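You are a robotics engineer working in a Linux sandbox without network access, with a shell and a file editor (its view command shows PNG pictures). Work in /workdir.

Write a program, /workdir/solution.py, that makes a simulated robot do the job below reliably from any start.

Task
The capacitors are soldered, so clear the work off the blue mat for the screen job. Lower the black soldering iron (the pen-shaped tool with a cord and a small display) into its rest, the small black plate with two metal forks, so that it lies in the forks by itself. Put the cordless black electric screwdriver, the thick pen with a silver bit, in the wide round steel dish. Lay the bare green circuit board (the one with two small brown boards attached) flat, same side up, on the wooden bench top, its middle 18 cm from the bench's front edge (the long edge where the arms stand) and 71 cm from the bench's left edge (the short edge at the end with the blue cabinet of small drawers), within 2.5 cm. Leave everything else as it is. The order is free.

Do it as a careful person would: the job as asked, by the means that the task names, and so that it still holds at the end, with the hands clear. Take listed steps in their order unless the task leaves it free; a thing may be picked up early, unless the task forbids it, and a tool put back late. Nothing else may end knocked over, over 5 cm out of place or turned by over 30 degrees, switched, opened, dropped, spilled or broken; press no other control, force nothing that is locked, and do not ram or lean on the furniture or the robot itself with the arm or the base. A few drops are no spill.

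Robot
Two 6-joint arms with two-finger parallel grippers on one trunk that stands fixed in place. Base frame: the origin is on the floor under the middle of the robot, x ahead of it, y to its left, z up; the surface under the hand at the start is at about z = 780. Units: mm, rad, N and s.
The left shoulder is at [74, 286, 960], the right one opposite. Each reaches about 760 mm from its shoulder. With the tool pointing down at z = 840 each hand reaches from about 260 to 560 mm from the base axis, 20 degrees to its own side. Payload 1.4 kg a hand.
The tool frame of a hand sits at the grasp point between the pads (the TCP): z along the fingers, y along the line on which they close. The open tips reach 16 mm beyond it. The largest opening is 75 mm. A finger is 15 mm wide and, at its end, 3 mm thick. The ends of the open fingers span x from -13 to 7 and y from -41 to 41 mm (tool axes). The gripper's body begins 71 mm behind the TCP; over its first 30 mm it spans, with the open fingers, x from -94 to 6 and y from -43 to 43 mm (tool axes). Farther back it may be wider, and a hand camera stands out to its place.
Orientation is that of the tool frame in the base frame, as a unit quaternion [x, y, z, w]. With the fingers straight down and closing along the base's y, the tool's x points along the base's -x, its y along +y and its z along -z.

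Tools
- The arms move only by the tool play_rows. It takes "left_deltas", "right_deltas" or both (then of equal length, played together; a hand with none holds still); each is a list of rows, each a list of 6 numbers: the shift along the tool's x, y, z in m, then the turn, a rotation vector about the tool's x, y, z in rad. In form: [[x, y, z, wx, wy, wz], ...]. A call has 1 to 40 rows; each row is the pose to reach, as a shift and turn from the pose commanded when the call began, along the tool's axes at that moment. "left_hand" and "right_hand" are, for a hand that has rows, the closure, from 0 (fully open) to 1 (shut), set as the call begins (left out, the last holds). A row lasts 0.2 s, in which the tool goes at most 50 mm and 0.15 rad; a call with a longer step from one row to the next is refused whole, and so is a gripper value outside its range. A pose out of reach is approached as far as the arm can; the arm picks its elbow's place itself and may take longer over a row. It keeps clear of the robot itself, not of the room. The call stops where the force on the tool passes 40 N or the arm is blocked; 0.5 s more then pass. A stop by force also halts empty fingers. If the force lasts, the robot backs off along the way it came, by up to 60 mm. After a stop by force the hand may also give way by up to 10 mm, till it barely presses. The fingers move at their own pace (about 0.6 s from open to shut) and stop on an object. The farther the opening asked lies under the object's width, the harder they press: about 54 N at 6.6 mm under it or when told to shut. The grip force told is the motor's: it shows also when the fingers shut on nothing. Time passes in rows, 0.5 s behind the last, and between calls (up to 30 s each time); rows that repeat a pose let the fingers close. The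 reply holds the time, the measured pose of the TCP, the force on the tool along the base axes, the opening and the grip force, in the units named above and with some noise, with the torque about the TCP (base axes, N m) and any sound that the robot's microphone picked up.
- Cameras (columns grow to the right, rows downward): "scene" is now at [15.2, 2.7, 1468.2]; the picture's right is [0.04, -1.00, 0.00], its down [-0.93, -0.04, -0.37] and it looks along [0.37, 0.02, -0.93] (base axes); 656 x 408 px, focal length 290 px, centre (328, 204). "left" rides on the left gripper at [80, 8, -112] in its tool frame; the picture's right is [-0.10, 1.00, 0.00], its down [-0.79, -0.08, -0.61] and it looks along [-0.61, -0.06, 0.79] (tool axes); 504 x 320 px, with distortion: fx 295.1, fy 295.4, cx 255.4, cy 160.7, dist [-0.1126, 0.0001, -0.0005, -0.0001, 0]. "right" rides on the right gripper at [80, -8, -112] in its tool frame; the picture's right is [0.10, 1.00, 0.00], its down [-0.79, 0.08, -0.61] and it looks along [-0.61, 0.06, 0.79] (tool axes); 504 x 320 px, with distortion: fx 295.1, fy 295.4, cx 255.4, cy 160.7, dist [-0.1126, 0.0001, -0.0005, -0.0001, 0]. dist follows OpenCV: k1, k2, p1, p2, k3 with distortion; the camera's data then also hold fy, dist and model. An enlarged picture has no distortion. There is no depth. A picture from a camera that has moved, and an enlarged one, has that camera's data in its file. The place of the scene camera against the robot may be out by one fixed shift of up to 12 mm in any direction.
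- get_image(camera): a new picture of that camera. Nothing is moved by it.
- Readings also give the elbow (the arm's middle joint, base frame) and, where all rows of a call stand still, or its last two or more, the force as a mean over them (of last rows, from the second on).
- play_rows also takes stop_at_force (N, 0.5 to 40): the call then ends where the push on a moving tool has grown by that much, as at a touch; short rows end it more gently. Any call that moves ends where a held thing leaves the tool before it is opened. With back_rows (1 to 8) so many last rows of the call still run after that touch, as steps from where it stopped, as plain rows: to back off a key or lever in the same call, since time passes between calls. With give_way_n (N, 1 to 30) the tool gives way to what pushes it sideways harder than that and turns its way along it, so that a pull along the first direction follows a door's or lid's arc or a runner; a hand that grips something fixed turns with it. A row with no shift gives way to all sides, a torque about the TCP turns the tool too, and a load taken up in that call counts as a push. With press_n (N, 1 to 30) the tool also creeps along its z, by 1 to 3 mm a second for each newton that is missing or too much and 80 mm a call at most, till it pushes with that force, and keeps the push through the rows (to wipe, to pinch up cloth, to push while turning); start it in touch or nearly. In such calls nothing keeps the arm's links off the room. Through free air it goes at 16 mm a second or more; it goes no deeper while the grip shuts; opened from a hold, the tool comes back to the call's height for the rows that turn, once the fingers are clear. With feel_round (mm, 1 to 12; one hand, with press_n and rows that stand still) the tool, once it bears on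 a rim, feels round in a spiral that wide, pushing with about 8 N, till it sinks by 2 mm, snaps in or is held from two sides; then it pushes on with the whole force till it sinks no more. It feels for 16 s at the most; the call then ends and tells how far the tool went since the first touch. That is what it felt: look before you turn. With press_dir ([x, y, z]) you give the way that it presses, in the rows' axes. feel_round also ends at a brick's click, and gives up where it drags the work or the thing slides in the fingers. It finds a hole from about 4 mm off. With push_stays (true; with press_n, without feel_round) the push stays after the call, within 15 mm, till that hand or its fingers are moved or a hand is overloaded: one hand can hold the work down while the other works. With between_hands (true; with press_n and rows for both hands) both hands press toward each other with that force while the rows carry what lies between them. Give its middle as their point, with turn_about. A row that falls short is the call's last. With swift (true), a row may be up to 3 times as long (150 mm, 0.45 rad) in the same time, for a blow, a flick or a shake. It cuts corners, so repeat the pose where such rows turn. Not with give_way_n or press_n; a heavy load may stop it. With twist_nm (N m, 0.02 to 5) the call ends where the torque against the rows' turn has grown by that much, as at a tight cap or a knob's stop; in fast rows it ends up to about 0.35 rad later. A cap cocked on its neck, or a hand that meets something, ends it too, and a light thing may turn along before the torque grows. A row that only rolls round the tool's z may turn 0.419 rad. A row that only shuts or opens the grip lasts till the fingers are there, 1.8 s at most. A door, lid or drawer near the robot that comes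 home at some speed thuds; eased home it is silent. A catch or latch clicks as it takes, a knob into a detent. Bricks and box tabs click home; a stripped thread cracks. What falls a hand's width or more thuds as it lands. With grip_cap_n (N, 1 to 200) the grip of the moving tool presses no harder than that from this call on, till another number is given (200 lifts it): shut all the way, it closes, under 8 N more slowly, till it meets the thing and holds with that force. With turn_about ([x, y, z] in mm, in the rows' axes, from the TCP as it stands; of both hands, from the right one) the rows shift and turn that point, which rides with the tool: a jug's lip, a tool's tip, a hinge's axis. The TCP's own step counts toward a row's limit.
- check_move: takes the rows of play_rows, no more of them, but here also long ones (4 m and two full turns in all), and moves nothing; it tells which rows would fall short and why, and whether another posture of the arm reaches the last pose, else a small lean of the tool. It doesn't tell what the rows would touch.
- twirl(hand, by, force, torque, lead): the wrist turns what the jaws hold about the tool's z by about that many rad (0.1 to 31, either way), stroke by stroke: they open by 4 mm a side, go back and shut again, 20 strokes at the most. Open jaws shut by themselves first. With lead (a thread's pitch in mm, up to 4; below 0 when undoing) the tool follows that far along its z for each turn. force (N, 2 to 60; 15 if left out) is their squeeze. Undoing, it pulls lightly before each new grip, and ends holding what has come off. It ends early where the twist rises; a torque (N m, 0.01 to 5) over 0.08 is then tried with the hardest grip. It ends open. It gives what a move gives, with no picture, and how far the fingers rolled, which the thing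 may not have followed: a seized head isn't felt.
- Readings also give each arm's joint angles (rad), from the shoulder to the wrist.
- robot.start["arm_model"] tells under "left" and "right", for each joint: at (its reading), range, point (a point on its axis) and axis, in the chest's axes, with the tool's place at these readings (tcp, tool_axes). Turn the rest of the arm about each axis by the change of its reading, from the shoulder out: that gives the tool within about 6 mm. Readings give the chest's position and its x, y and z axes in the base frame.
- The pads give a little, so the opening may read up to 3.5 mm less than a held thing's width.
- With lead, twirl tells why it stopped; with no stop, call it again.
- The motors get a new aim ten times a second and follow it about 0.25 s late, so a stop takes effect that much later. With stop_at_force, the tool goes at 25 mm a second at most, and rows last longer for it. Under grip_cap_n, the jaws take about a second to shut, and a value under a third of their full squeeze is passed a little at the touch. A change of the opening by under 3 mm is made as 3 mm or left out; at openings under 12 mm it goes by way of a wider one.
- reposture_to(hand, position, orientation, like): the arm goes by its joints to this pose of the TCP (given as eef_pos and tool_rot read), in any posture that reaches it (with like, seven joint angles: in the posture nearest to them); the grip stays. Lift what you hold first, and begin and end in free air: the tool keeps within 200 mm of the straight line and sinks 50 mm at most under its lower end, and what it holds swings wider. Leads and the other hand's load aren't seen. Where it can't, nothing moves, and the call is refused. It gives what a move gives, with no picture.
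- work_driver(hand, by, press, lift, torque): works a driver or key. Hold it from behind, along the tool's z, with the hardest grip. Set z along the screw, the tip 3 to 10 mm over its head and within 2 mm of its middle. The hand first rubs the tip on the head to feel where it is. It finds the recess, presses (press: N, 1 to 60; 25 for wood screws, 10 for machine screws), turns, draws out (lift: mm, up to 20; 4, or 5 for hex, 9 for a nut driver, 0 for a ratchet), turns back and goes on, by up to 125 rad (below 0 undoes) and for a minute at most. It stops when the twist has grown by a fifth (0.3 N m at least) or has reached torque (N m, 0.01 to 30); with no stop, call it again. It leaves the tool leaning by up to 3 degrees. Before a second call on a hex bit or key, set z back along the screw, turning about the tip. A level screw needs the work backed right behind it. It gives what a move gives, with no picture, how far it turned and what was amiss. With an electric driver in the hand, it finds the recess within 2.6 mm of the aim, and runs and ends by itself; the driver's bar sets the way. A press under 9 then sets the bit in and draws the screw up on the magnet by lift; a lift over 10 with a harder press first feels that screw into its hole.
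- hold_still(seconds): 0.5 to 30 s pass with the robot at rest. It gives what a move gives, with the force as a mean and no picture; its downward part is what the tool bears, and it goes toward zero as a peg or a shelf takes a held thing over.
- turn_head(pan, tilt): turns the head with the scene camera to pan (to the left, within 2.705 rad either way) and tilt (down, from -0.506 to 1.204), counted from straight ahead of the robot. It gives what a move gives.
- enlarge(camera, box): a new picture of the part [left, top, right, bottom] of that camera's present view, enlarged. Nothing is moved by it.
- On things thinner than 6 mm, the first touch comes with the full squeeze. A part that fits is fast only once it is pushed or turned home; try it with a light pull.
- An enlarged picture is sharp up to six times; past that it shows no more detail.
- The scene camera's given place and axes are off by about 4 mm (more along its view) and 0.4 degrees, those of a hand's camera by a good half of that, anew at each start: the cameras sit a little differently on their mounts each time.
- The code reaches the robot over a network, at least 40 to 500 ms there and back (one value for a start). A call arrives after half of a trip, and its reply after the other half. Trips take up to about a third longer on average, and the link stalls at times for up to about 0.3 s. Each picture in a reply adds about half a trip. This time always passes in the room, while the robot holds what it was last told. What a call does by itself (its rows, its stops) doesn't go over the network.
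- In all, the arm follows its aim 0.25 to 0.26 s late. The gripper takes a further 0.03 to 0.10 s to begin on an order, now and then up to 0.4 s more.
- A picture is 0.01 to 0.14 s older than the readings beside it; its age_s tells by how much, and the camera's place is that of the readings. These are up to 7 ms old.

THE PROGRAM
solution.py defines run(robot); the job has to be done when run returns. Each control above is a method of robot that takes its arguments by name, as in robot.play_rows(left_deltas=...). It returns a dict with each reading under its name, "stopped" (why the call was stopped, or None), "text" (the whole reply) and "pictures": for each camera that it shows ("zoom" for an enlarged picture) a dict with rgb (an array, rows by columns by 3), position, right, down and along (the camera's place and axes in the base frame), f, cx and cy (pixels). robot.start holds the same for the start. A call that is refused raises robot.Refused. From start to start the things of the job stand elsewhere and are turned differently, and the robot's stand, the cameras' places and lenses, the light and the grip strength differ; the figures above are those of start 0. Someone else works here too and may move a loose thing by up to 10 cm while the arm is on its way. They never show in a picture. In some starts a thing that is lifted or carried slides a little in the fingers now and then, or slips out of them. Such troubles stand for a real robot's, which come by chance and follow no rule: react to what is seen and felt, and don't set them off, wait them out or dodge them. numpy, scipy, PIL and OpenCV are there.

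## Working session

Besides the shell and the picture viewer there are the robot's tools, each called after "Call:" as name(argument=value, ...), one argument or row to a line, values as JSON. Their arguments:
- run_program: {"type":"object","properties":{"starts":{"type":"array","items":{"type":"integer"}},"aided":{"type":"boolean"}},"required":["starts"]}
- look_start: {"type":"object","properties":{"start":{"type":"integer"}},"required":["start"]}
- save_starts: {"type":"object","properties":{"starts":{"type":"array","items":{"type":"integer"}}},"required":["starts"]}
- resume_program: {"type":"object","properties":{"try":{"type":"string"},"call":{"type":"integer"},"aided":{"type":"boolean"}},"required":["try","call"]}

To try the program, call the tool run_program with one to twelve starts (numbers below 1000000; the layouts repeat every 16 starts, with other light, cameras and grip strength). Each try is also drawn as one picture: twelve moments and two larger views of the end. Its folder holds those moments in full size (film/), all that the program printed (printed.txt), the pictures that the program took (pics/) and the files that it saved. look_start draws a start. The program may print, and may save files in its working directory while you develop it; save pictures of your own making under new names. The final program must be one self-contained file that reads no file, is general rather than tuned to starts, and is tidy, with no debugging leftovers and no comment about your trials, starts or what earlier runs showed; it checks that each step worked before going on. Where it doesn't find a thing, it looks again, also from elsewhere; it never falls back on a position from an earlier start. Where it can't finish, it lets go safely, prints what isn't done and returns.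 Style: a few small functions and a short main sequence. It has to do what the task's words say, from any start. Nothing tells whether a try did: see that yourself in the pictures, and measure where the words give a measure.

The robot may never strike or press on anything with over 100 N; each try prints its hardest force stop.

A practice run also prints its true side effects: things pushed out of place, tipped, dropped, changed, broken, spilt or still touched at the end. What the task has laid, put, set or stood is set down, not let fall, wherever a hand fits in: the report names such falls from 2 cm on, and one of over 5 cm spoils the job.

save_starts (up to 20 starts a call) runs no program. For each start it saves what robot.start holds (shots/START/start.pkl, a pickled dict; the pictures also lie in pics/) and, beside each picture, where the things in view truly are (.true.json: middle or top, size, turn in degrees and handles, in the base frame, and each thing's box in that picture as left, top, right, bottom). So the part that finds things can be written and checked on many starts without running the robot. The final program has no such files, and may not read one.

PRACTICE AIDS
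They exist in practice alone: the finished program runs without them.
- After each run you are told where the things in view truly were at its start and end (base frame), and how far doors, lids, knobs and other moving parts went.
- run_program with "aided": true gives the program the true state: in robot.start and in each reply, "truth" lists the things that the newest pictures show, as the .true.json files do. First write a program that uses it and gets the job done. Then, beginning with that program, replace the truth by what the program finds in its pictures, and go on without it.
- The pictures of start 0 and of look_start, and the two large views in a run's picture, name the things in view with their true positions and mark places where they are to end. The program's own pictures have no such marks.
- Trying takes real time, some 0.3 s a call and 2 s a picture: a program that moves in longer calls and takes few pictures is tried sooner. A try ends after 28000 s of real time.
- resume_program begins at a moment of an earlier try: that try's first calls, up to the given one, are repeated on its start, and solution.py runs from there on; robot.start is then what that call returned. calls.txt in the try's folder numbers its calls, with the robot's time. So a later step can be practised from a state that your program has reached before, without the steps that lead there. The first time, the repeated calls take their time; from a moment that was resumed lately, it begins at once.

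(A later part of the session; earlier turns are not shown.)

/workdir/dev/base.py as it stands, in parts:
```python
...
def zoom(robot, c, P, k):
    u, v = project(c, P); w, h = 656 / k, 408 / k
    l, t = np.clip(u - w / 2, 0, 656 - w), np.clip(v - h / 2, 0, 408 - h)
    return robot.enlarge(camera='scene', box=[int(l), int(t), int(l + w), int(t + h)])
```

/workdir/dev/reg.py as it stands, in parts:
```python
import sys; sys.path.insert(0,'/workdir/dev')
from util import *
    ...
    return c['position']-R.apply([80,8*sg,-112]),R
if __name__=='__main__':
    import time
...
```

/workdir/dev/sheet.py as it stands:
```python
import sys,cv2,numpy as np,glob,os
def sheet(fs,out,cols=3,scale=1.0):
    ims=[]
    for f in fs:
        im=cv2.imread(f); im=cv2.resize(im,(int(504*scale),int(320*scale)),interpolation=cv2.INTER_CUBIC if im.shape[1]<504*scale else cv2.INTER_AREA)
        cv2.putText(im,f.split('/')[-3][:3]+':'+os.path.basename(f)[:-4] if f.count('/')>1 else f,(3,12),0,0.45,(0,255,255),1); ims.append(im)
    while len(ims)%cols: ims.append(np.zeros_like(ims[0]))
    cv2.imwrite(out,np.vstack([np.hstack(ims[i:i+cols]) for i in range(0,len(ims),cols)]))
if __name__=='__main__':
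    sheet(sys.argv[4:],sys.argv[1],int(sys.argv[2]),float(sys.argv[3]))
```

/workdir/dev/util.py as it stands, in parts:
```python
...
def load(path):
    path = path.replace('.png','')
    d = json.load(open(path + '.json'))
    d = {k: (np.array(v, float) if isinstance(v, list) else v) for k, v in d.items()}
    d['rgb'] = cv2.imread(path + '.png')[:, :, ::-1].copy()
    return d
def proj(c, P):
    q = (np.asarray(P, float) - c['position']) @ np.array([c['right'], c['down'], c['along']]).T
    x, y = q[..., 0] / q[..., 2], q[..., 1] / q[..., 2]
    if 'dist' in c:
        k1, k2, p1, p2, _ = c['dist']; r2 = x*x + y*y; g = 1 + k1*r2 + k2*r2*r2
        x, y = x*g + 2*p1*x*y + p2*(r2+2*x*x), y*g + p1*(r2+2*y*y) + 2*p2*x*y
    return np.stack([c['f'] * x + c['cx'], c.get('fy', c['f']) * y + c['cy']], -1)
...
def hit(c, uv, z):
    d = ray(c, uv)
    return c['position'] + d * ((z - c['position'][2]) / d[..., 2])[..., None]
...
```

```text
right go [261. -20. 901.] -> [259.8 -21.3 900.4] [-0.5 -0.  -0.2] F [1.5, 1.3, -0.8] gap 34.2 q [0.944, 0.318, 0.0, 1.758, 0.899, 1.604, 0.159] None []
right go [ 200 -450  990] -> [ 198.8 -448.5  987.5] [ 0.8 -1.1 -0.2] F [-1.6, 3.5, -2.2] gap 34.2 q [-0.829, -0.098, 0.0, 1.887, 1.349, 1.548, -0.042] None []
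left go [400 200 930] -> [402.2 204.3 931.9] [-0.1 -0.3  0.2] F [-5.8, 2.0, -1.9] gap 75.0 q [0.26, 0.328, 0.0, 1.616, 1.021, 1.614, 0.262] None []
left go [400 200 930] -> [401.9 200.8 931.6] [-0.2 -0.6 -0.1] F [-0.7, 0.0, -0.1] gap 75.0 q [0.272, 0.33, 0.0, 1.616, 1.019, 1.616, 0.265] None []
left go [553. 147. 879.] -> [548.4 144.5 876.8] [ 1.   0.4 -0.2] F [-9.9, 2.1, -0.1] gap 75.0 q [0.223, 0.665, 0.0, 1.414, 0.552, 1.157, -0.634] None []
left go [553. 147. 879.] -> [553.6 146.4 879.5] [ 0.1 -0.1 -0.2] F [-5.8, -0.5, 0.9] gap 75.0 q [0.213, 0.672, 0.0, 1.398, 0.55, 1.14, -0.634] None []
left go [553. 147. 839.] -> [555.2 147.6 841. ] [-0.8 -0.5 -0.3] F [-4.3, 1.7, 1.0] gap 38.0 q [0.295, 0.639, 0.0, 1.644, 0.26, 1.772, 0.937] None []
left go [553. 147. 839.] -> [552.1 147.1 838.3] [ 0.1  0.3 -0. ] F [-5.1, 1.4, 1.0] gap 38.0 q [0.304, 0.644, 0.0, 1.639, 0.278, 1.787, 0.942] None []

start 8: the program ran to its end; ended at 55 s after 45 calls; force stops 0; side effects: none; picture: runs/005_start8/film.png
truly, at the start (base frame, mm): soldering iron middle [519.0, 0.0, 797.0], turned -89.0 degrees; soldering iron cradle top [410.0, -120.0, 806.0], turned -90.0 degrees; electric screwdriver middle [552.0, -24.0, 790.0], turned -135.0 degrees; steel parts dish middle [251.0, -79.0, 801.0], turned -160.0 degrees; green circuit board middle [560.0, 137.0, 789.0], turned -55.0 degrees; workbench front strip top [305.0, 100.0, 780.0], turned -90.0 degrees; soldering iron rest middle [410.0, -120.0, 802.0], turned -90.0 degrees; brown power board middle [491.0, 165.0, 792.0], turned to -0.0 degrees (shut -12.0, open 35.0); four-wire ribbon middle [508.0, 171.0, 788.0], turned to 0.0 degrees (shut -35.0, open 5.0); brown headphone board middle [520.0, 202.0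, 786.0], turned to 0.0 degrees (shut -30.0, open 30.0); wire nippers middle [582.0, -55.0, 786.0], turned -90.0 degrees; nippers handle middle [598.0, -91.0, 788.0], turned to -0.0 degrees (shut 0.0, open 21.0); volume wheel middle [591.0, 158.0, 790.0], turned to -0.0 degrees (shut 0.0, open 240.0); tester key middle [495.0, 366.0, 807.0], slid to -0.0 (shut 0.0, open 2.0); narrow sorting mat middle [610.0, -176.0, 782.0], turned -90.0 degrees; large silicone mat middle [622.0, 104.0, 783.0], turned -90.0 degrees
truly, at the end (base frame, mm): soldering iron middle [519.0, 0.0, 797.0], turned -89.0 degrees; soldering iron cradle top [410.0, -120.0, 806.0], turned -90.0 degrees; electric screwdriver middle [552.0, -24.0, 790.0], turned -135.0 degrees; steel parts dish middle [251.0, -79.0, 801.0], turned -160.0 degrees; green circuit board middle [560.0, 137.0, 789.0], turned -55.0 degrees; workbench front strip top [305.0, 100.0, 780.0], turned -90.0 degrees; old 100 F capacitor c5 middle [571.0, 147.0, 788.0], turned -55.0 degrees; old 100 F capacitor c6 middle [575.0, 141.0, 788.0], turned -55.0 degrees; volume wheel middle [591.0, 158.0, 790.0], turned to -0.0 degrees (shut 0.0, open 240.0); old 10 F capacitor c4 middle [530.0, 116.0, 788.0], turned -55.0 degrees; old 10 F capacitor c3 middle [534.0, 109.0, 789.0], turned -55.0 degrees; four-wire ribbon middle [508.0, 171.0, 788.0], turned to 0.0 degrees (shut -35.0, open 5.0); old 1 F capacitor c2 middle [579.0, 98.0, 788.0], turned -55.0 degrees; old 33 F capacitor c7 middle [494.0, 160.0, 792.0], turned -49.0 degrees; old 100 F capacitor c1 middle [614.0, 124.0, 789.0], turned -55.0 degrees; brown power board middle [491.0, 165.0, 792.0], turned to -0.0 degrees (shut -12.0, open 35.0)
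truly, parts that move: brown power board turns from -12 (shut) to 35 (open) degrees: -0 at the start, -0 to -0 on the way, -0 at the end; four-wire ribbon turns from -35 (shut) to 5 (open) degrees: 0 at the start, 0 to 0 on the way, 0 at the end; brown headphone board turns from -30 (shut) to 30 (open) degrees: 0 at the start, 0 to 0 on the way, 0 at the end; nippers handle turns from 0 (shut) to 21 (open) degrees: -0 at the start, -0 to -0 on the way, -0 at the end; volume wheel turns from 0 (shut) to 240 (open) degrees: -0 at the start, -0 to -0 on the way, -0 at the end; tester key slides from 0 (shut) to 2 (open) mm: -0 at the start, -0 to -0 on the way, -0 at the end; tester spring contact slides from 0 (shut) to 2 (open) mm: -0 at the start, -0 to -0 on the way, -0 at the end; handheld battery drawer slides from 0 (shut) to 58 (open) mm: 0.1 at the start, 0.1 to 0.1 on the way, 0.1 at the end
gap 74.9 q [0.586, 0.878, 0.0, 0.927, 0.962, 1.484, -0.998] None []
right go [519. -22. 887.] -> [516.9 -22.9 879. ] [-0.5  1.  -0. ] F [3.9, 2.8, 0.7] gap 74.9 q [0.59, 0.878, 0.0, 0.984, 0.937, 1.492, -1.002] None []
right go [519. -22. 847.] -> [521.5 -20.3 855.7] [ 0.  -0.8 -0. ] F [2.3, 1.5, 0.7] gap 34.2 q [0.592, 0.881, 0.0, 1.08, 0.808, 1.503, -1.004] None []
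right go [519. -22. 847.] -> [517.3 -22.4 842.7] [-0.3 -0.   0.1] F [-2.2, -1.8, 0.4] gap 34.2 q [0.592, 0.885, 0.0, 1.124, 0.775, 1.499, -1.002] None []
right go [545. -31. 850.] -> [543.6 -30.7 851.1] [-0.1 -0.2  0.7] F [-3.1, -1.0, 0.3] gap 34.2 q [0.489, 0.955, 0.0, 0.963, 0.771, 1.436, -0.278] None []
right go [545. -31. 850.] -> [543.6 -30.9 850.7] [-0.  -0.1  0.1] F [-5.0, -2.5, 0.1] gap 34.2 q [0.489, 0.955, 0.0, 0.963, 0.771, 1.436, -0.267] None []
right go [ 410. -120.  892.] -> [ 414.  -118.   883.9] [ 0.4  0.6 -0.9] F [4.1, 1.8, -1.2] gap 34.2 q [0.501, 0.534, 0.0, 1.508, 1.018, 1.408, -1.045] None []
right go [ 410. -120.  892.] -> [ 408.7 -119.5  891.8] [-0.1  0.1  0.3] F [3.4, 1.9, 0.0] gap 34.2 q [0.51, 0.506, 0.0, 1.52, 1.033, 1.417, -1.058] None []
right go [251. -79. 901.] -> [248.8 -83.  899.9] [-0.5  0.6  0.5] F [3.7, 2.3, 0.8] gap 34.2 q [0.85, 0.122, 0.0, 2.002, 0.855, 1.578, 0.058] None []
right go [251. -79. 901.] -> [249.1 -79.5 899.9] [-0.2 -0.   0.1] F [2.0, 1.0, 0.3] gap 34.2 q [0.859, 0.122, 0.0, 2.002, 0.845, 1.585, 0.072] None []
right go [ 200 -450  990] -> [ 198.5 -445.3  988.9] [ 0.5 -1.2 -0.3] F [-1.2, 2.4, -2.6] gap 34.2 q [-0.82, -0.112, 0.0, 1.894, 1.351, 1.55, -0.03] None []
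left go [400 200 930] -> [401.6 202.8 928.3] [-0.5 -0.1  0.1] F [-6.8, 2.0, -1.0] gap 74.9 q [0.264, 0.333, 0.0, 1.625, 1.012, 1.609, 0.262] None []
left go [400 200 930] -> [402.2 200.7 931.1] [-0.1 -0.2 -0.4] F [1.3, -0.8, 0.0] gap 74.9 q [0.272, 0.335, 0.0, 1.611, 1.023, 1.616, 0.262] None []
left go [553. 147. 879.] -> [550.1 145.6 883.7] [ 0.4 -0.1  0.1] F [0.0, -0.2, 1.1] gap 74.9 q [0.22, 0.654, 0.0, 1.41, 0.555, 1.15, -0.627] None []
left go [553. 147. 879.] -> [552.1 146.9 876.6] [0.6 0.2 0.3] F [-5.5, -0.2, -1.2] gap 74.9 q [0.215, 0.674, 0.0, 1.405, 0.548, 1.15, -0.628] None []
left go [553. 147. 839.] -> [559.5 147.9 839.9] [-0.8 -0.7 -0.6] F [-4.8, 2.5, -0.2] gap 38.1 q [0.291, 0.651, 0.0, 1.63, 0.257, 1.768, 0.93] None []
left go [553. 147. 839.] -> [555.3 145.2 837.8] [-0.1 -0.2 -0.1] F [1.8, 0.4, 0.0] gap 38.1 q [0.304, 0.651, 0.0, 1.635, 0.264, 1.785, 0.942] None []

start 9: the program ran to its end; ended at 48 s after 45 calls; force stops 0; side effects: none; picture: runs/005_start9/film.png
truly, at the start (base frame, mm): soldering iron middle [519.0, -49.0, 797.0], turned -89.0 degrees; soldering iron cradle top [410.0, -170.0, 806.0], turned -90.0 degrees; electric screwdriver middle [552.0, -74.0, 790.0], turned -135.0 degrees; steel parts dish middle [282.0, 16.0, 801.0], turned -95.0 degrees; green circuit board middle [560.0, 87.0, 789.0], turned -55.0 degrees; workbench front strip top [305.0, 50.0, 780.0], turned -90.0 degrees; soldering iron rest middle [410.0, -170.0, 802.0], turned -90.0 degrees; brown power board middle [491.0, 115.0, 792.0], turned to -0.0 degrees (shut -12.0, open 35.0); four-wire ribbon middle [508.0, 121.0, 788.0], turned to 0.0 degrees (shut -35.0, open 5.0); brown headphone board middle [520.0, 152.0, 786.0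], turned to 0.0 degrees (shut -30.0, open 30.0); wire nippers middle [582.0, -105.0, 786.0], turned -90.0 degrees; tester key middle [495.0, 316.0, 807.0], slid to -0.0 (shut 0.0, open 2.0); volume wheel middle [591.0, 108.0, 790.0], turned to -0.0 degrees (shut 0.0, open 240.0); nippers handle middle [598.0, -141.0, 788.0], turned to -0.0 degrees (shut 0.0, open 21.0); tester spring contact middle [476.0, 365.0, 790.0], slid to -0.0 (shut 0.0, open 2.0); narrow sorting mat middle [610.0, -226.0, 782.0], turned -90.0 degrees
truly, at the end (base frame, mm): soldering iron middle [519.0, -49.0, 797.0], turned -89.0 degrees; soldering iron cradle top [410.0, -170.0, 806.0], turned -90.0 degrees; electric screwdriver middle [552.0, -74.0, 790.0], turned -135.0 degrees; steel parts dish middle [282.0, 16.0, 801.0], turned -95.0 degrees; green circuit board middle [560.0, 87.0, 789.0], turned -55.0 degrees; workbench front strip top [305.0, 50.0, 780.0], turned -90.0 degrees; old 100 F capacitor c5 middle [571.0, 97.0, 788.0], turned -55.0 degrees; old 100 F capacitor c6 middle [575.0, 91.0, 788.0], turned -55.0 degrees; volume wheel middle [591.0, 108.0, 790.0], turned to -0.0 degrees (shut 0.0, open 240.0); old 10 F capacitor c4 middle [530.0, 66.0, 788.0], turned -55.0 degrees; old 10 F capacitor c3 middle [534.0, 59.0, 789.0], turned -55.0 degrees; four-wire ribbon middle [508.0, 121.0, 788.0], turned to 0.0 degrees (shut -35.0, open 5.0); old 33 F capacitor c7 middle [494.0, 110.0, 792.0], turned -49.0 degrees; old 1 F capacitor c2 middle [579.0, 48.0, 788.0], turned -55.0 degrees; brown power board middle [491.0, 115.0, 792.0], turned to -0.0 degrees (shut -12.0, open 35.0); brown headphone board middle [520.0, 152.0, 786.0], turned to 0.0 degrees (shut -30.0, open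 30.0)
truly, parts that move: brown power board turns from -12 (shut) to 35 (open) degrees: -0 at the start, -0 to -0 on the way, -0 at the end; four-wire ribbon turns from -35 (shut) to 5 (open) degrees: 0 at the start, 0 to 0 on the way, 0 at the end; brown headphone board turns from -30 (shut) to 30 (open) degrees: 0 at the start, 0 to 0 on the way, 0 at the end; tester key slides from 0 (shut) to 2 (open) mm: -0 at the start, -0 to -0 on the way, -0 at the end; volume wheel turns from 0 (shut) to 240 (open) degrees: -0 at the start, -0 to -0 on the way, -0 at the end; nippers handle turns from 0 (shut) to 21 (open) degrees: -0 at the start, -0 to -0 on the way, -0 at the end; tester spring contact slides from 0 (shut) to 2 (open) mm: -0 at the start, -0 to -0 on the way, -0 at the end; handheld battery drawer slides from 0 (shut) to 58 (open) mm: 0.1 at the start, 0.1 to 0.1 on the way, 0.1 at the end
ap 74.9 q [0.506, 0.714, 0.0, 1.23, 0.841, 1.45, -1.079] None []
right go [519. -71. 887.] -> [518.6 -69.7 886.7] [ 0.2 -0.1  0.1] F [-5.5, -4.0, 0.3] gap 74.9 q [0.506, 0.735, 0.0, 1.21, 0.84, 1.463, -1.082] None []
right go [519. -71. 847.] -> [521.3 -70.1 848.6] [-0.1 -0.2 -0. ] F [-2.1, -1.9, 0.7] gap 33.9 q [0.504, 0.78, 0.0, 1.286, 0.719, 1.468, -1.082] None []
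right go [519. -71. 847.] -> [517.8 -71.7 842.1] [-0.4  0.4 -0.1] F [1.9, 1.1, 0.6] gap 33.9 q [0.504, 0.78, 0.0, 1.309, 0.709, 1.468, -1.082] None []
right go [545. -81. 850.] -> [544.8 -81.7 853.3] [-0.2 -0.2  0.6] F [-2.7, 0.3, 0.8] gap 33.9 q [0.398, 0.85, 0.0, 1.145, 0.707, 1.398, -0.36] None []
right go [545. -81. 850.] -> [545.3 -80.6 851.2] [ 0.1 -0.3  0.1] F [-3.7, -2.0, 0.6] gap 33.9 q [0.4, 0.85, 0.0, 1.154, 0.691, 1.398, -0.349] None []
right go [ 410. -170.  892.] -> [ 410.8 -166.6  885.4] [ 0.5  0.9 -0.7] F [3.5, 1.2, 0.2] gap 33.9 q [0.393, 0.45, 0.0, 1.628, 1.004, 1.398, -1.161] None []
right go [ 410. -170.  892.] -> [ 410.2 -170.3  891.7] [-0.4  0.1  0. ] F [1.3, 1.4, -0.4] gap 33.9 q [0.393, 0.431, 0.0, 1.63, 1.016, 1.415, -1.173] None []
right go [282.  16. 901.] -> [276.   12.2 902.4] [ 0.4 -0.3  0.6] F [-2.7, -4.1, -0.5] gap 33.9 q [0.96, 0.44, 0.0, 1.58, 0.941, 1.6, 0.161] None []
right go [282.  16. 901.] -> [281.8  17.  901.2] [ 0.2 -0.2 -0. ] F [-3.3, -3.5, -1.7] gap 33.9 q [0.955, 0.473, 0.0, 1.536, 0.956, 1.604, 0.168] None []
right go [ 200 -450  990] -> [ 200.9 -451.4  993.6] [-1.   0.  -0.5] F [-2.4, 3.6, -2.8] gap 33.9 q [-0.808, -0.093, 0.0, 1.857, 1.365, 1.583, -0.014] None []
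left go [400 200 930] -> [399.7 204.3 934.5] [-0.8 -0.4  0.5] F [-3.5, 1.0, -2.1] gap 74.9 q [0.258, 0.314, 0.0, 1.625, 1.023, 1.606, 0.264] None []
left go [400 200 930] -> [400.8 199.4 930.2] [ 0.3  0.  -0.3] F [-3.5, 2.8, -1.1] gap 74.9 q [0.279, 0.337, 0.0, 1.611, 1.026, 1.623, 0.267] None []
left go [553.  97. 879.] -> [552.9  97.9 879.5] [0.6 0.3 0.5] F [-9.5, 2.5, -0.2] gap 74.9 q [0.316, 0.717, 0.0, 1.321, 0.55, 1.204, -0.531] None []
left go [553.  97. 879.] -> [555.7  95.2 881.9] [-0.3 -0.6 -0.2] F [-1.4, -0.5, 0.7] gap 74.9 q [0.314, 0.719, 0.0, 1.319, 0.536, 1.187, -0.539] None []
left go [553.  97. 839.] -> [554.2  97.5 838.1] [-0.2  0.2 -0.7] F [-5.7, 3.7, 0.6] gap 37.8 q [0.401, 0.71, 0.0, 1.522, 0.342, 1.831, 1.019] None []
left go [553.  97. 839.] -> [553.   97.4 838.1] [-0.1  0.4  0.1] F [-3.9, 1.4, -0.5] gap 37.8 q [0.405, 0.71, 0.0, 1.522, 0.349, 1.84, 1.033] None []

start 13: the program ran to its end; ended at 50 s after 45 calls; force stops 0; side effects: none; picture: runs/005_start13/film.png
truly, at the start (base frame, mm): soldering iron middle [519.0, -100.0, 797.0], turned -89.0 degrees; soldering iron cradle top [410.0, -220.0, 806.0], turned -90.0 degrees; electric screwdriver middle [552.0, -124.0, 790.0], turned -135.0 degrees; steel parts dish middle [260.0, -73.0, 801.0], turned -20.0 degrees; green circuit board middle [560.0, 37.0, 789.0], turned -55.0 degrees; workbench front strip top [305.0, 0.0, 780.0], turned -90.0 degrees; soldering iron rest middle [410.0, -220.0, 802.0], turned -90.0 degrees; brown power board middle [491.0, 65.0, 792.0], turned to -0.0 degrees (shut -12.0, open 35.0); four-wire ribbon middle [508.0, 71.0, 788.0], turned to 0.0 degrees (shut -35.0, open 5.0); wire nippers middle [582.0, -155.0, 786.0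], turned -90.0 degrees; brown headphone board middle [520.0, 102.0, 786.0], turned to 0.0 degrees (shut -30.0, open 30.0); nippers handle middle [598.0, -191.0, 788.0], turned to -0.0 degrees (shut 0.0, open 21.0); narrow sorting mat middle [610.0, -276.0, 782.0], turned -90.0 degrees; tester key middle [495.0, 266.0, 807.0], slid to -0.0 (shut 0.0, open 2.0); handheld battery drawer middle [540.0, -482.0, 788.0], slid to 0.1 (shut 0.0, open 58.0); volume wheel middle [591.0, 58.0, 790.0], turned to -0.0 degrees (shut 0.0, open 240.0)
truly, at the end (base frame, mm): soldering iron middle [519.0, -100.0, 797.0], turned -89.0 degrees; soldering iron cradle top [410.0, -220.0, 806.0], turned -90.0 degrees; electric screwdriver middle [552.0, -124.0, 790.0], turned -135.0 degrees; steel parts dish middle [260.0, -73.0, 801.0], turned -20.0 degrees; green circuit board middle [560.0, 37.0, 789.0], turned -55.0 degrees; workbench front strip top [305.0, 0.0, 780.0], turned -90.0 degrees; old 100 F capacitor c5 middle [571.0, 47.0, 788.0], turned -55.0 degrees; old 100 F capacitor c6 middle [575.0, 41.0, 788.0], turned -55.0 degrees; old 10 F capacitor c4 middle [530.0, 16.0, 788.0], turned -55.0 degrees; old 10 F capacitor c3 middle [534.0, 9.0, 789.0], turned -55.0 degrees; volume wheel middle [591.0, 58.0, 790.0], turned to -0.0 degrees (shut 0.0, open 240.0); four-wire ribbon middle [508.0, 71.0, 788.0], turned to 0.0 degrees (shut -35.0, open 5.0); old 33 F capacitor c7 middle [494.0, 60.0, 792.0], turned -49.0 degrees; old 1 F capacitor c2 middle [579.0, -2.0, 788.0], turned -55.0 degrees; brown power board middle [491.0, 65.0, 792.0], turned to -0.0 degrees (shut -12.0, open 35.0); brown headphone board middle [520.0, 102.0, 786.0], turned to 0.0 degrees (shut -30.0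, open 30.0)
truly, parts that move: brown power board turns from -12 (shut) to 35 (open) degrees: -0 at the start, -0 to -0 on the way, -0 at the end; four-wire ribbon turns from -35 (shut) to 5 (open) degrees: 0 at the start, 0 to 0 on the way, 0 at the end; brown headphone board turns from -30 (shut) to 30 (open) degrees: 0 at the start, 0 to 0 on the way, 0 at the end; nippers handle turns from 0 (shut) to 21 (open) degrees: -0 at the start, -0 to -0 on the way, -0 at the end; tester key slides from 0 (shut) to 2 (open) mm: -0 at the start, -0 to -0 on the way, -0 at the end; handheld battery drawer slides from 0 (shut) to 58 (open) mm: 0.1 at the start, 0.1 to 0.1 on the way, 0.1 at the end; volume wheel turns from 0 (shut) to 240 (open) degrees: -0 at the start, -0 to -0 on the way, -0 at the end; tester spring contact slides from 0 (shut) to 2 (open) mm: -0 at the start, -0 to -0 on the way, -0 at the end
3, 1.428, -1.171] None []
right go [ 519. -122.  887.] -> [ 519.  -120.9  886.8] [0.  0.2 0.3] F [-3.3, -0.5, -0.3] gap 75.1 q [0.405, 0.648, 0.0, 1.353, 0.803, 1.426, -1.18] None []
right go [ 519. -122.  847.] -> [ 522.1 -121.3  849.6] [ 0.4 -0.8  0.3] F [-3.5, -1.2, 0.7] gap 33.7 q [0.403, 0.684, 0.0, 1.45, 0.653, 1.428, -1.182] None []
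right go [ 519. -122.  847.] -> [ 519.6 -122.2  845.3] [-0.1  0.1  0.2] F [-2.5, -1.1, 0.7] gap 33.7 q [0.403, 0.691, 0.0, 1.45, 0.661, 1.429, -1.182] None []
right go [ 545. -131.  850.] -> [ 542.4 -132.8  851.4] [-0.6  0.3  0.1] F [-5.6, -1.1, -0.4] gap 33.7 q [0.304, 0.777, 0.0, 1.278, 0.674, 1.365, -0.442] None []
right go [ 545. -131.  850.] -> [ 545.  -130.9  851.8] [-0.2 -0.2 -0.1] F [-3.9, -2.0, 0.1] gap 33.7 q [0.304, 0.78, 0.0, 1.272, 0.663, 1.363, -0.436] None []
right go [ 410. -220.  892.] -> [ 411.5 -214.9  883.7] [ 1.   0.6 -0.2] F [4.8, 1.7, -0.7] gap 33.7 q [0.267, 0.398, 0.0, 1.71, 0.991, 1.384, -1.295] None []
right go [ 410. -220.  892.] -> [ 409.8 -220.4  889.2] [-0.3  0.5 -0.2] F [2.7, 0.9, -1.0] gap 33.7 q [0.264, 0.384, 0.0, 1.71, 1.011, 1.405, -1.299] None []
right go [260. -73. 901.] -> [259.9 -77.6 903.1] [-0.2 -0.5  0.3] F [3.2, 1.6, 0.0] gap 33.7 q [0.841, 0.147, 0.0, 1.96, 0.857, 1.588, 0.047] None []
right go [260. -73. 901.] -> [258.8 -76.5 903.1] [ 0.  -0.2 -0. ] F [-2.4, -3.6, -1.3] gap 33.7 q [0.841, 0.148, 0.0, 1.96, 0.857, 1.581, 0.056] None []
right go [ 200 -450  990] -> [ 199.7 -445.5  989.4] [ 0.2 -0.3 -0.2] F [-1.4, 2.2, -0.6] gap 33.7 q [-0.808, -0.103, 0.0, 1.885, 1.358, 1.564, -0.019] None []
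left go [400 200 930] -> [397.  200.9 933.9] [-0.2 -0.1  0.2] F [-3.5, 2.5, -0.8] gap 75.1 q [0.274, 0.314, 0.0, 1.625, 1.03, 1.614, 0.272] None []
left go [400 200 930] -> [399.9 200.3 930.6] [-0.2 -0.1  0.1] F [-4.3, 1.8, -1.0] gap 75.1 q [0.274, 0.33, 0.0, 1.621, 1.021, 1.616, 0.271] None []
left go [553.  47. 879.] -> [553.8  49.3 879.9] [ 0.7 -0.1  0.1] F [-5.7, 2.2, -1.0] gap 75.1 q [0.41, 0.787, 0.0, 1.206, 0.565, 1.255, -0.456] None []
left go [553.  47. 879.] -> [556.5  46.5 881.7] [-0.1 -0.8 -0.1] F [0.4, -0.1, 1.1] gap 75.1 q [0.408, 0.785, 0.0, 1.21, 0.545, 1.244, -0.454] None []
left go [553.  47. 839.] -> [548.7  47.2 836.4] [-0.4  0.4 -0.6] F [-0.5, 1.0, 0.4] gap 38.1 q [0.501, 0.784, 0.0, 1.396, 0.424, 1.881, 1.114] None []
left go [553.  47. 839.] -> [552.1  46.7 839.5] [ 0.1  0.1 -0.2] F [-4.4, 2.9, -0.1] gap 38.1 q [0.503, 0.791, 0.0, 1.37, 0.442, 1.892, 1.114] None []

start 15: the program ran to its end; ended at 46 s after 45 calls; force stops 0; side effects: none; picture: runs/005_start15/film.png
truly, at the start (base frame, mm): soldering iron middle [519.0, -99.0, 797.0], turned -89.0 degrees; soldering iron cradle top [410.0, -220.0, 806.0], turned -90.0 degrees; electric screwdriver middle [552.0, -124.0, 790.0], turned -135.0 degrees; steel parts dish middle [285.0, -35.0, 801.0], turned 165.0 degrees; green circuit board middle [560.0, 37.0, 789.0], turned -55.0 degrees; workbench front strip top [305.0, 0.0, 780.0], turned -90.0 degrees; soldering iron rest middle [410.0, -220.0, 802.0], turned -90.0 degrees; brown power board middle [491.0, 65.0, 792.0], turned to -0.0 degrees (shut -12.0, open 35.0); four-wire ribbon middle [508.0, 71.0, 788.0], turned to 0.0 degrees (shut -35.0, open 5.0); brown headphone board middle [520.0, 102.0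, 786.0], turned to 0.0 degrees (shut -30.0, open 30.0); wire nippers middle [582.0, -155.0, 786.0], turned -90.0 degrees; tester key middle [495.0, 266.0, 807.0], slid to -0.0 (shut 0.0, open 2.0); nippers handle middle [598.0, -191.0, 788.0], turned to -0.0 degrees (shut 0.0, open 21.0); volume wheel middle [591.0, 58.0, 790.0], turned to -0.0 degrees (shut 0.0, open 240.0); narrow sorting mat middle [610.0, -276.0, 782.0], turned -90.0 degrees; tester spring contact middle [476.0, 315.0, 790.0], slid to -0.0 (shut 0.0, open 2.0)
truly, at the end (base frame, mm): soldering iron middle [519.0, -99.0, 797.0], turned -89.0 degrees; soldering iron cradle top [410.0, -220.0, 806.0], turned -90.0 degrees; electric screwdriver middle [552.0, -124.0, 790.0], turned -135.0 degrees; steel parts dish middle [285.0, -35.0, 801.0], turned 165.0 degrees; green circuit board middle [560.0, 37.0, 789.0], turned -55.0 degrees; workbench front strip top [305.0, 0.0, 780.0], turned -90.0 degrees; old 100 F capacitor c5 middle [571.0, 47.0, 788.0], turned -55.0 degrees; old 100 F capacitor c6 middle [575.0, 41.0, 788.0], turned -55.0 degrees; old 10 F capacitor c4 middle [530.0, 16.0, 788.0], turned -55.0 degrees; old 10 F capacitor c3 middle [534.0, 9.0, 789.0], turned -55.0 degrees; volume wheel middle [591.0, 58.0, 790.0], turned to -0.0 degrees (shut 0.0, open 240.0); four-wire ribbon middle [508.0, 71.0, 788.0], turned to 0.0 degrees (shut -35.0, open 5.0); old 1 F capacitor c2 middle [579.0, -2.0, 788.0], turned -55.0 degrees; old 33 F capacitor c7 middle [494.0, 60.0, 792.0], turned -49.0 degrees; brown power board middle [491.0, 65.0, 792.0], turned to -0.0 degrees (shut -12.0, open 35.0); board power switch middle [559.0, -20.0, 789.0], slid to -0.0 (shut 0.0, open 4.0)
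truly, parts that move: brown power board turns from -12 (shut) to 35 (open) degrees: -0 at the start, -0 to -0 on the way, -0 at the end; four-wire ribbon turns from -35 (shut) to 5 (open) degrees: 0 at the start, 0 to 0 on the way, 0 at the end; brown headphone board turns from -30 (shut) to 30 (open) degrees: 0 at the start, 0 to 0 on the way, 0 at the end; tester key slides from 0 (shut) to 2 (open) mm: -0 at the start, -0 to -0 on the way, -0 at the end; nippers handle turns from 0 (shut) to 21 (open) degrees: -0 at the start, -0 to -0 on the way, -0 at the end; volume wheel turns from 0 (shut) to 240 (open) degrees: -0 at the start, -0 to -0 on the way, -0 at the end; tester spring contact slides from 0 (shut) to 2 (open) mm: -0 at the start, -0 to -0 on the way, -0 at the end; handheld battery drawer slides from 0 (shut) to 58 (open) mm: 0.1 at the start, 0.1 to 0.1 on the way, 0.1 at the end
9, 1.433, -1.169] None []
right go [ 519. -121.  887.] -> [ 520.  -119.8  886.2] [-0.1  0.   0.3] F [-2.3, -0.9, 0.1] gap 75.0 q [0.408, 0.653, 0.0, 1.347, 0.801, 1.433, -1.176] None []
right go [ 519. -121.  847.] -> [ 521.5 -118.9  850.2] [ 0.2 -0.8  0.3] F [1.6, 0.1, 1.7] gap 33.6 q [0.408, 0.684, 0.0, 1.447, 0.654, 1.433, -1.176] None []
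right go [ 519. -121.  847.] -> [ 520.4 -119.5  848.1] [ 0.2 -0.5  0. ] F [0.1, -0.4, 1.6] gap 33.6 q [0.408, 0.688, 0.0, 1.45, 0.654, 1.433, -1.175] None []
right go [ 545. -131.  850.] -> [ 541.5 -131.1  845.1] [-0.3  0.8  0.7] F [-7.5, -2.0, 0.3] gap 33.6 q [0.304, 0.791, 0.0, 1.278, 0.668, 1.354, -0.45] None []
right go [ 545. -131.  850.] -> [ 544.3 -130.9  847.7] [-0.1  0.4  0.1] F [-4.1, -1.4, -0.6] gap 33.6 q [0.304, 0.791, 0.0, 1.269, 0.667, 1.358, -0.438] None []
right go [ 410. -220.  892.] -> [ 412.6 -216.3  888. ] [ 0.5 -0.  -0.9] F [3.1, 2.3, -0.1] gap 33.6 q [0.267, 0.387, 0.0, 1.709, 0.993, 1.395, -1.283] None []
right go [ 410. -220.  892.] -> [ 410.  -220.5  891.9] [-0.   0.2  0.1] F [4.4, 1.4, 0.4] gap 33.6 q [0.262, 0.377, 0.0, 1.709, 1.014, 1.401, -1.306] None []
right go [285. -35. 901.] -> [283.1 -39.2 902.7] [ 0.2 -0.4  0.6] F [-1.4, -2.5, 0.0] gap 33.6 q [0.862, 0.305, 0.0, 1.765, 0.89, 1.587, 0.066] None []
right go [285. -35. 901.] -> [284.6 -35.6 900.4] [-0.1 -0.1 -0.3] F [-2.3, -2.3, -1.5] gap 33.6 q [0.864, 0.328, 0.0, 1.745, 0.895, 1.588, 0.08] None []
right go [ 200 -450  990] -> [ 199.1 -442.8  987.9] [-0.1  0.  -0.4] F [-1.5, 2.3, -1.3] gap 33.6 q [-0.796, -0.11, 0.0, 1.899, 1.353, 1.573, -0.003] None []
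left go [400 200 930] -> [402.6 203.9 930.8] [-0.1 -0.1  0.3] F [-3.7, 1.2, -1.5] gap 75.0 q [0.26, 0.335, 0.0, 1.613, 1.025, 1.613, 0.262] None []
left go [400 200 930] -> [402.8 200.8 930.4] [-0.1 -0.4 -0.2] F [0.9, 0.9, 2.0] gap 75.0 q [0.271, 0.333, 0.0, 1.614, 1.018, 1.616, 0.264] None []
left go [553.  47. 879.] -> [549.1  48.2 880.3] [0.6 0.4 0.6] F [-2.1, 1.1, -0.1] gap 75.0 q [0.415, 0.773, 0.0, 1.229, 0.56, 1.257, -0.44] None []
left go [553.  47. 879.] -> [552.5  45.4 879.6] [ 0.1 -0.1 -0.6] F [-4.0, 1.9, 1.2] gap 75.0 q [0.414, 0.787, 0.0, 1.211, 0.557, 1.241, -0.456] None []
left go [553.  47. 839.] -> [556.9  46.9 839.2] [-0.3 -0.6 -0.4] F [-8.6, 4.6, 0.4] gap 38.0 q [0.497, 0.798, 0.0, 1.367, 0.424, 1.887, 1.105] None []
left go [553.  47. 839.] -> [553.8  46.4 838.2] [-0.3 -0.  -0.2] F [-2.4, 1.3, -0.2] gap 38.0 q [0.501, 0.796, 0.0, 1.368, 0.435, 1.888, 1.115] None []
```

```bash
cd /workdir
grep -A8 -i "row" runs/005_start0/printed.txt | head -20 | cut -c1-900; ls runs/005_start0/pics/*.png | xargs -n1 basename | tr '\n' ' '; python3 dev/sheet.py v/a.png 4 0.8 $(ls runs/005_start8/pics/*.png | tail -n +4)
```

```text
right hand would fall short: row 9, 10, 11, 12, 13 (row 9: joint 4 at its end (1 is at the shoulder); short by 8.0 mm and 0.0 rad; no clear posture reaches the last pose from here; it does with the tool turned by [0.192, -0.192, 0.0] rad about the base axes)
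right go [ 400 -230  930] -> [ 399.5 -232.8  932.5] [-0.  -0.2 -0.6] F [-1.1, -1.1, -0.1] gap 75.0 q [0.227, 0.293, 0.0, 1.658, 1.066, 1.447, -0.805] None []
right go [ 400 -230  930] -> [ 399.9 -231.1  929.7] [ 0.1  0.1 -0. ] F [-3.9, -1.1, -1.9] gap 75.0 q [0.229, 0.304, 0.0, 1.656, 1.065, 1.44, -0.812] None []
right go [ 519. -122.  887.] -> [ 519.8 -121.4  889.4] [ 0.1 -0.2 -0.2] F [-4.9, -2.4, -0.5] gap 75.0 q [0.405, 0.641, 0.0, 1.356, 0.796, 1.433, -1.171] None []
right go [ 519. -122.  887.] -> [ 519.6 -121.   887.6] [-0.  -0.4  0.3] F [-1.5, -1.3, 1.3] gap 75.0 q [0.407, 0.644, 0.0, 1.356, 0.796, 1.433, -1.18] None []
right go [ 519. -122.  847.] -> [ 520.5 -120.6  849.7] [-0.  -0.2  0.1] F [0.8, 0.1, 1.7] gap 33.5 q [0.407, 0.688, 0.0, 1.44, 0.668, 1.431, -1.178] None []
right go [ 519. -122.  847.] -> [ 518.3 -122.2  844.7] [-0.1  0.2  0.1] F [0.3, -0.2, 1.4] gap 33.5 q [0.405, 0.688, 0.0, 1.457, 0.658, 1.431, -1.178] None []
right go [ 545. -131.  850.] -> [ 543.8 -129.9  850.3] [-0.3  0.   0.6] F [-4.2, 0.0, 0.6] gap 33.5 q [0.307, 0.782, 0.0, 1.276, 0.663, 1.36, -0.445] None []
right go [ 545. -131.  850.] -> [ 545.9 -129.7  850.4] [ 0.1 -0.4 -0.1] F [3.8, 1.4, 1.8] gap 33.5 q [0.304, 0.782, 0.0, 1.276, 0.653, 1.36, -0.433] None []
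000_left.png 000_right.png 000_scene.png 005_scene.png 006_zoom.png 007_zoom.png 008_zoom.png 009_zoom.png 010_zoom.png 011_zoom.png 012_zoom.png 014_scene.png 016_scene.png 017_zoom.png 022_right.png 025_right.png 029_right.png 032_right.png 036_right.png 039_right.png 044_left.png 048_left.png 052_left.png 
```

View /workdir/v/a.png

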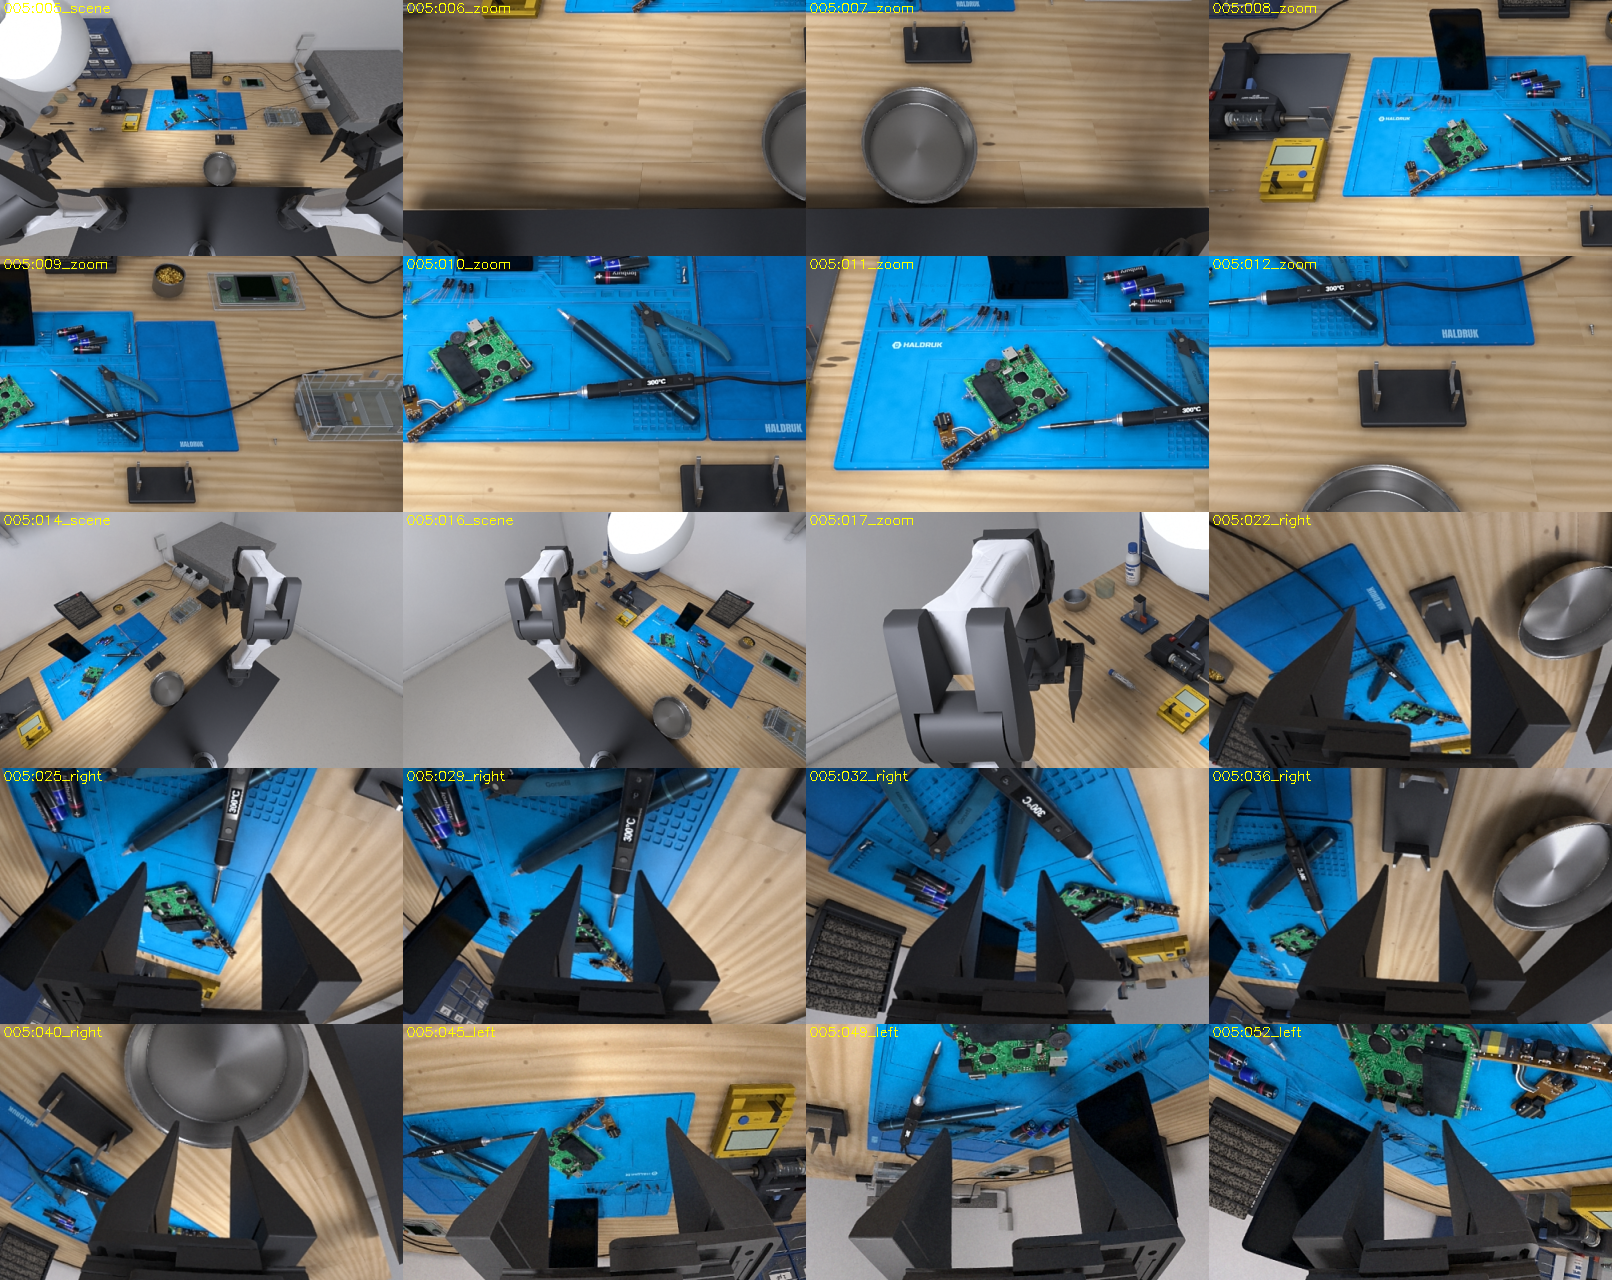

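```bash
cd /workdir; cat > dev/camerr.py <<'EOF'
import sys; sys.path.insert(0,'/workdir/dev')
from util import *
from scipy.optimize import least_squares
from scipy.spatial.transform import Rotation as Rot
from scipy.ndimage import map_coordinates
STARTS=[0,1,2,3,4,5,6,7,8,9,13,15]
def offset(i):
    T={t['name']:t for t in json.load(open(f'runs/005_start{i}/truth.json'))}
    return np.array(T['green circuit board']['centre'])-[560,37,789]
def edge(c,a,b,n,z,half=22):
    a,b=np.array(a,float),np.array(b,float); t=np.linspace(0,1,40)[:,None]; s=np.arange(-half,half,0.25)
    P=(a+(b-a)*t)[:,None,:]+s[None,:,None]*np.array(n); P=np.dstack([P,np.full(P.shape[:2],z)])
    m=proj(c,P); im=c['rgb'].astype(float); C=(im[...,2]-im[...,0])
    v=map_coordinates(C,[m[...,1],m[...,0]],order=1,cval=np.nan)
    out=[]
    for k in range(len(v)):
        if np.isnan(v[k]).any(): continue
        lo,hi=np.median(v[k,-12:]),np.median(v[k,:12])
        if hi-lo<100: continue
        j=np.nonzero(v[k]>(lo+hi)/2)[0].max(); f=(v[k,j]-(lo+hi)/2)/(v[k,j]-v[k,j+1])
        out.append(m[k,j]+(m[k,j+1]-m[k,j])*f)
    return np.array(out)
if __name__=='__main__':
  for i in STARTS:
    o=offset(i); fs=sorted(glob.glob(f'runs/005_start{i}/pics/*zoom.png')); cs=[load(f) for f in fs[2:4]]
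    E={}
    for name,a,b,n,z in [('front',(470,-190),(470,60),(-1,0),780),('front',(470,130),(470,195),(-1,0),780),('back',(774,-190),(774,-40),(1,0),786),('back',(774,120),(774,195),(1,0),786),('left',(485,208),(760,208),(0,1),784),('right',(485,-351),(735,-351),(0,-1),784)]:
        for c in cs:
            uv=edge(c,np.array(a)+o[:2],np.array(b)+o[:2],n,z)
            if len(uv): E.setdefault(name,[]).append((c,uv,z))
    line=''
    for k,v in E.items():
        P=np.vstack([hit(c,uv,z) for c,uv,z in v])-o; ax=0 if k in('front','back') else 1
        mid=0 if ax==0 else 620
        f=least_squares(lambda p:p[0]+p[1]*(P[:,1-ax]-mid)-P[:,ax],[np.median(P[:,ax]),0],loss='soft_l1',f_scale=0.3).x
        E[k]=f; line+=' %s %.1f %.2f'%(k,f[0],np.degrees(f[1]))
    print(i,line,' depth %.1f width %.1f'%(E['back'][0]-E['front'][0],E['left'][0]-E['right'][0]))
EOF
python3 dev/camerr.py
```

```text
0  front 472.3 -0.16 back 773.3 -0.38 left 201.4 0.16 right -354.5 0.25  depth 301.0 width 556.0
1  front 463.6 0.37 back 762.9 0.33 left 216.3 0.00 right -336.8 0.20  depth 299.3 width 553.1
2  front 484.4 -0.54 back 789.7 -0.80 left 203.8 0.42 right -357.8 0.18  depth 305.3 width 561.6
3  front 462.4 -0.45 back 764.9 -0.81 left 199.9 0.31 right -357.6 0.19  depth 302.6 width 557.5
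4  front 476.3 -0.18 back 778.0 -0.54 left 196.7 0.09 right -359.9 -0.02  depth 301.7 width 556.6
5  front 470.7 0.55 back 770.6 0.28 left 195.0 -0.64 right -361.8 -0.30  depth 299.9 width 556.8
6  front 476.1 0.06 back 778.0 -0.20 left 201.9 -0.02 right -355.0 -0.09  depth 302.0 width 556.9
7  front 480.8 -0.20 back 789.1 -0.44 left 225.6 0.24 right -342.6 0.17  depth 308.3 width 568.2
8  front 466.7 -0.26 back 767.0 -0.66 left 204.0 0.09 right -349.6 0.04  depth 300.3 width 553.6
9  front 472.3 -0.18 back 777.1 -0.54 left 214.5 0.10 right -347.3 -0.04  depth 304.8 width 561.8Traceback (most recent call last):
  File "/workdir/dev/camerr.py", line 37, in <module>
    print(i,line,' depth %.1f width %.1f'%(E['back'][0]-E['front'][0],E['left'][0]-E['right'][0]))
                                           ~^^^^^^^^
KeyError: 'back'
```

```bash
cd /workdir; cat > dev/fing.py <<'EOF'
import sys; sys.path.insert(0,'/workdir/dev')
from util import *
def toolcam(c,side):
    sg=1 if side=='left' else -1
    A=np.array([[-0.098*sg,0.9952,0.0],[-0.788,-0.078*sg,-0.611],[-0.608,-0.06*sg,0.7915]])
    return dict(c,position=np.array([80,8*sg,-112.]),right=A[0],down=A[1],along=A[2])
rows=[]
for side in ('left','right'):
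    row=[]
    for i in (0,1,2,3,5,6,7,8):
        c=toolcam(load(f'shots/{i}/pics/000_{side}'),side)
        t=[]
        for s in(-1,1):
            u,v=proj(c,[0,s*39,16]); x0,y0=int(u)-20,int(v)-15
            im=cv2.resize(c['rgb'][y0:y0+40,x0:x0+40,::-1],None,fx=5,fy=5,interpolation=cv2.INTER_CUBIC)
            for x in(-13,-7,0,7):
                for y in(37.5,40.5):
                    p=(proj(c,[x,s*y,16])-[x0,y0]+0.5)*5; cv2.circle(im,(int(p[0]),int(p[1])),2,(0,0,255),-1)
            t.append(im)
        row.append(np.vstack(t))
    rows.append(np.hstack(row))
cv2.imwrite('v/a.png',np.vstack(rows))
EOF
python3 dev/fing.py
```

```text
(no output)
```

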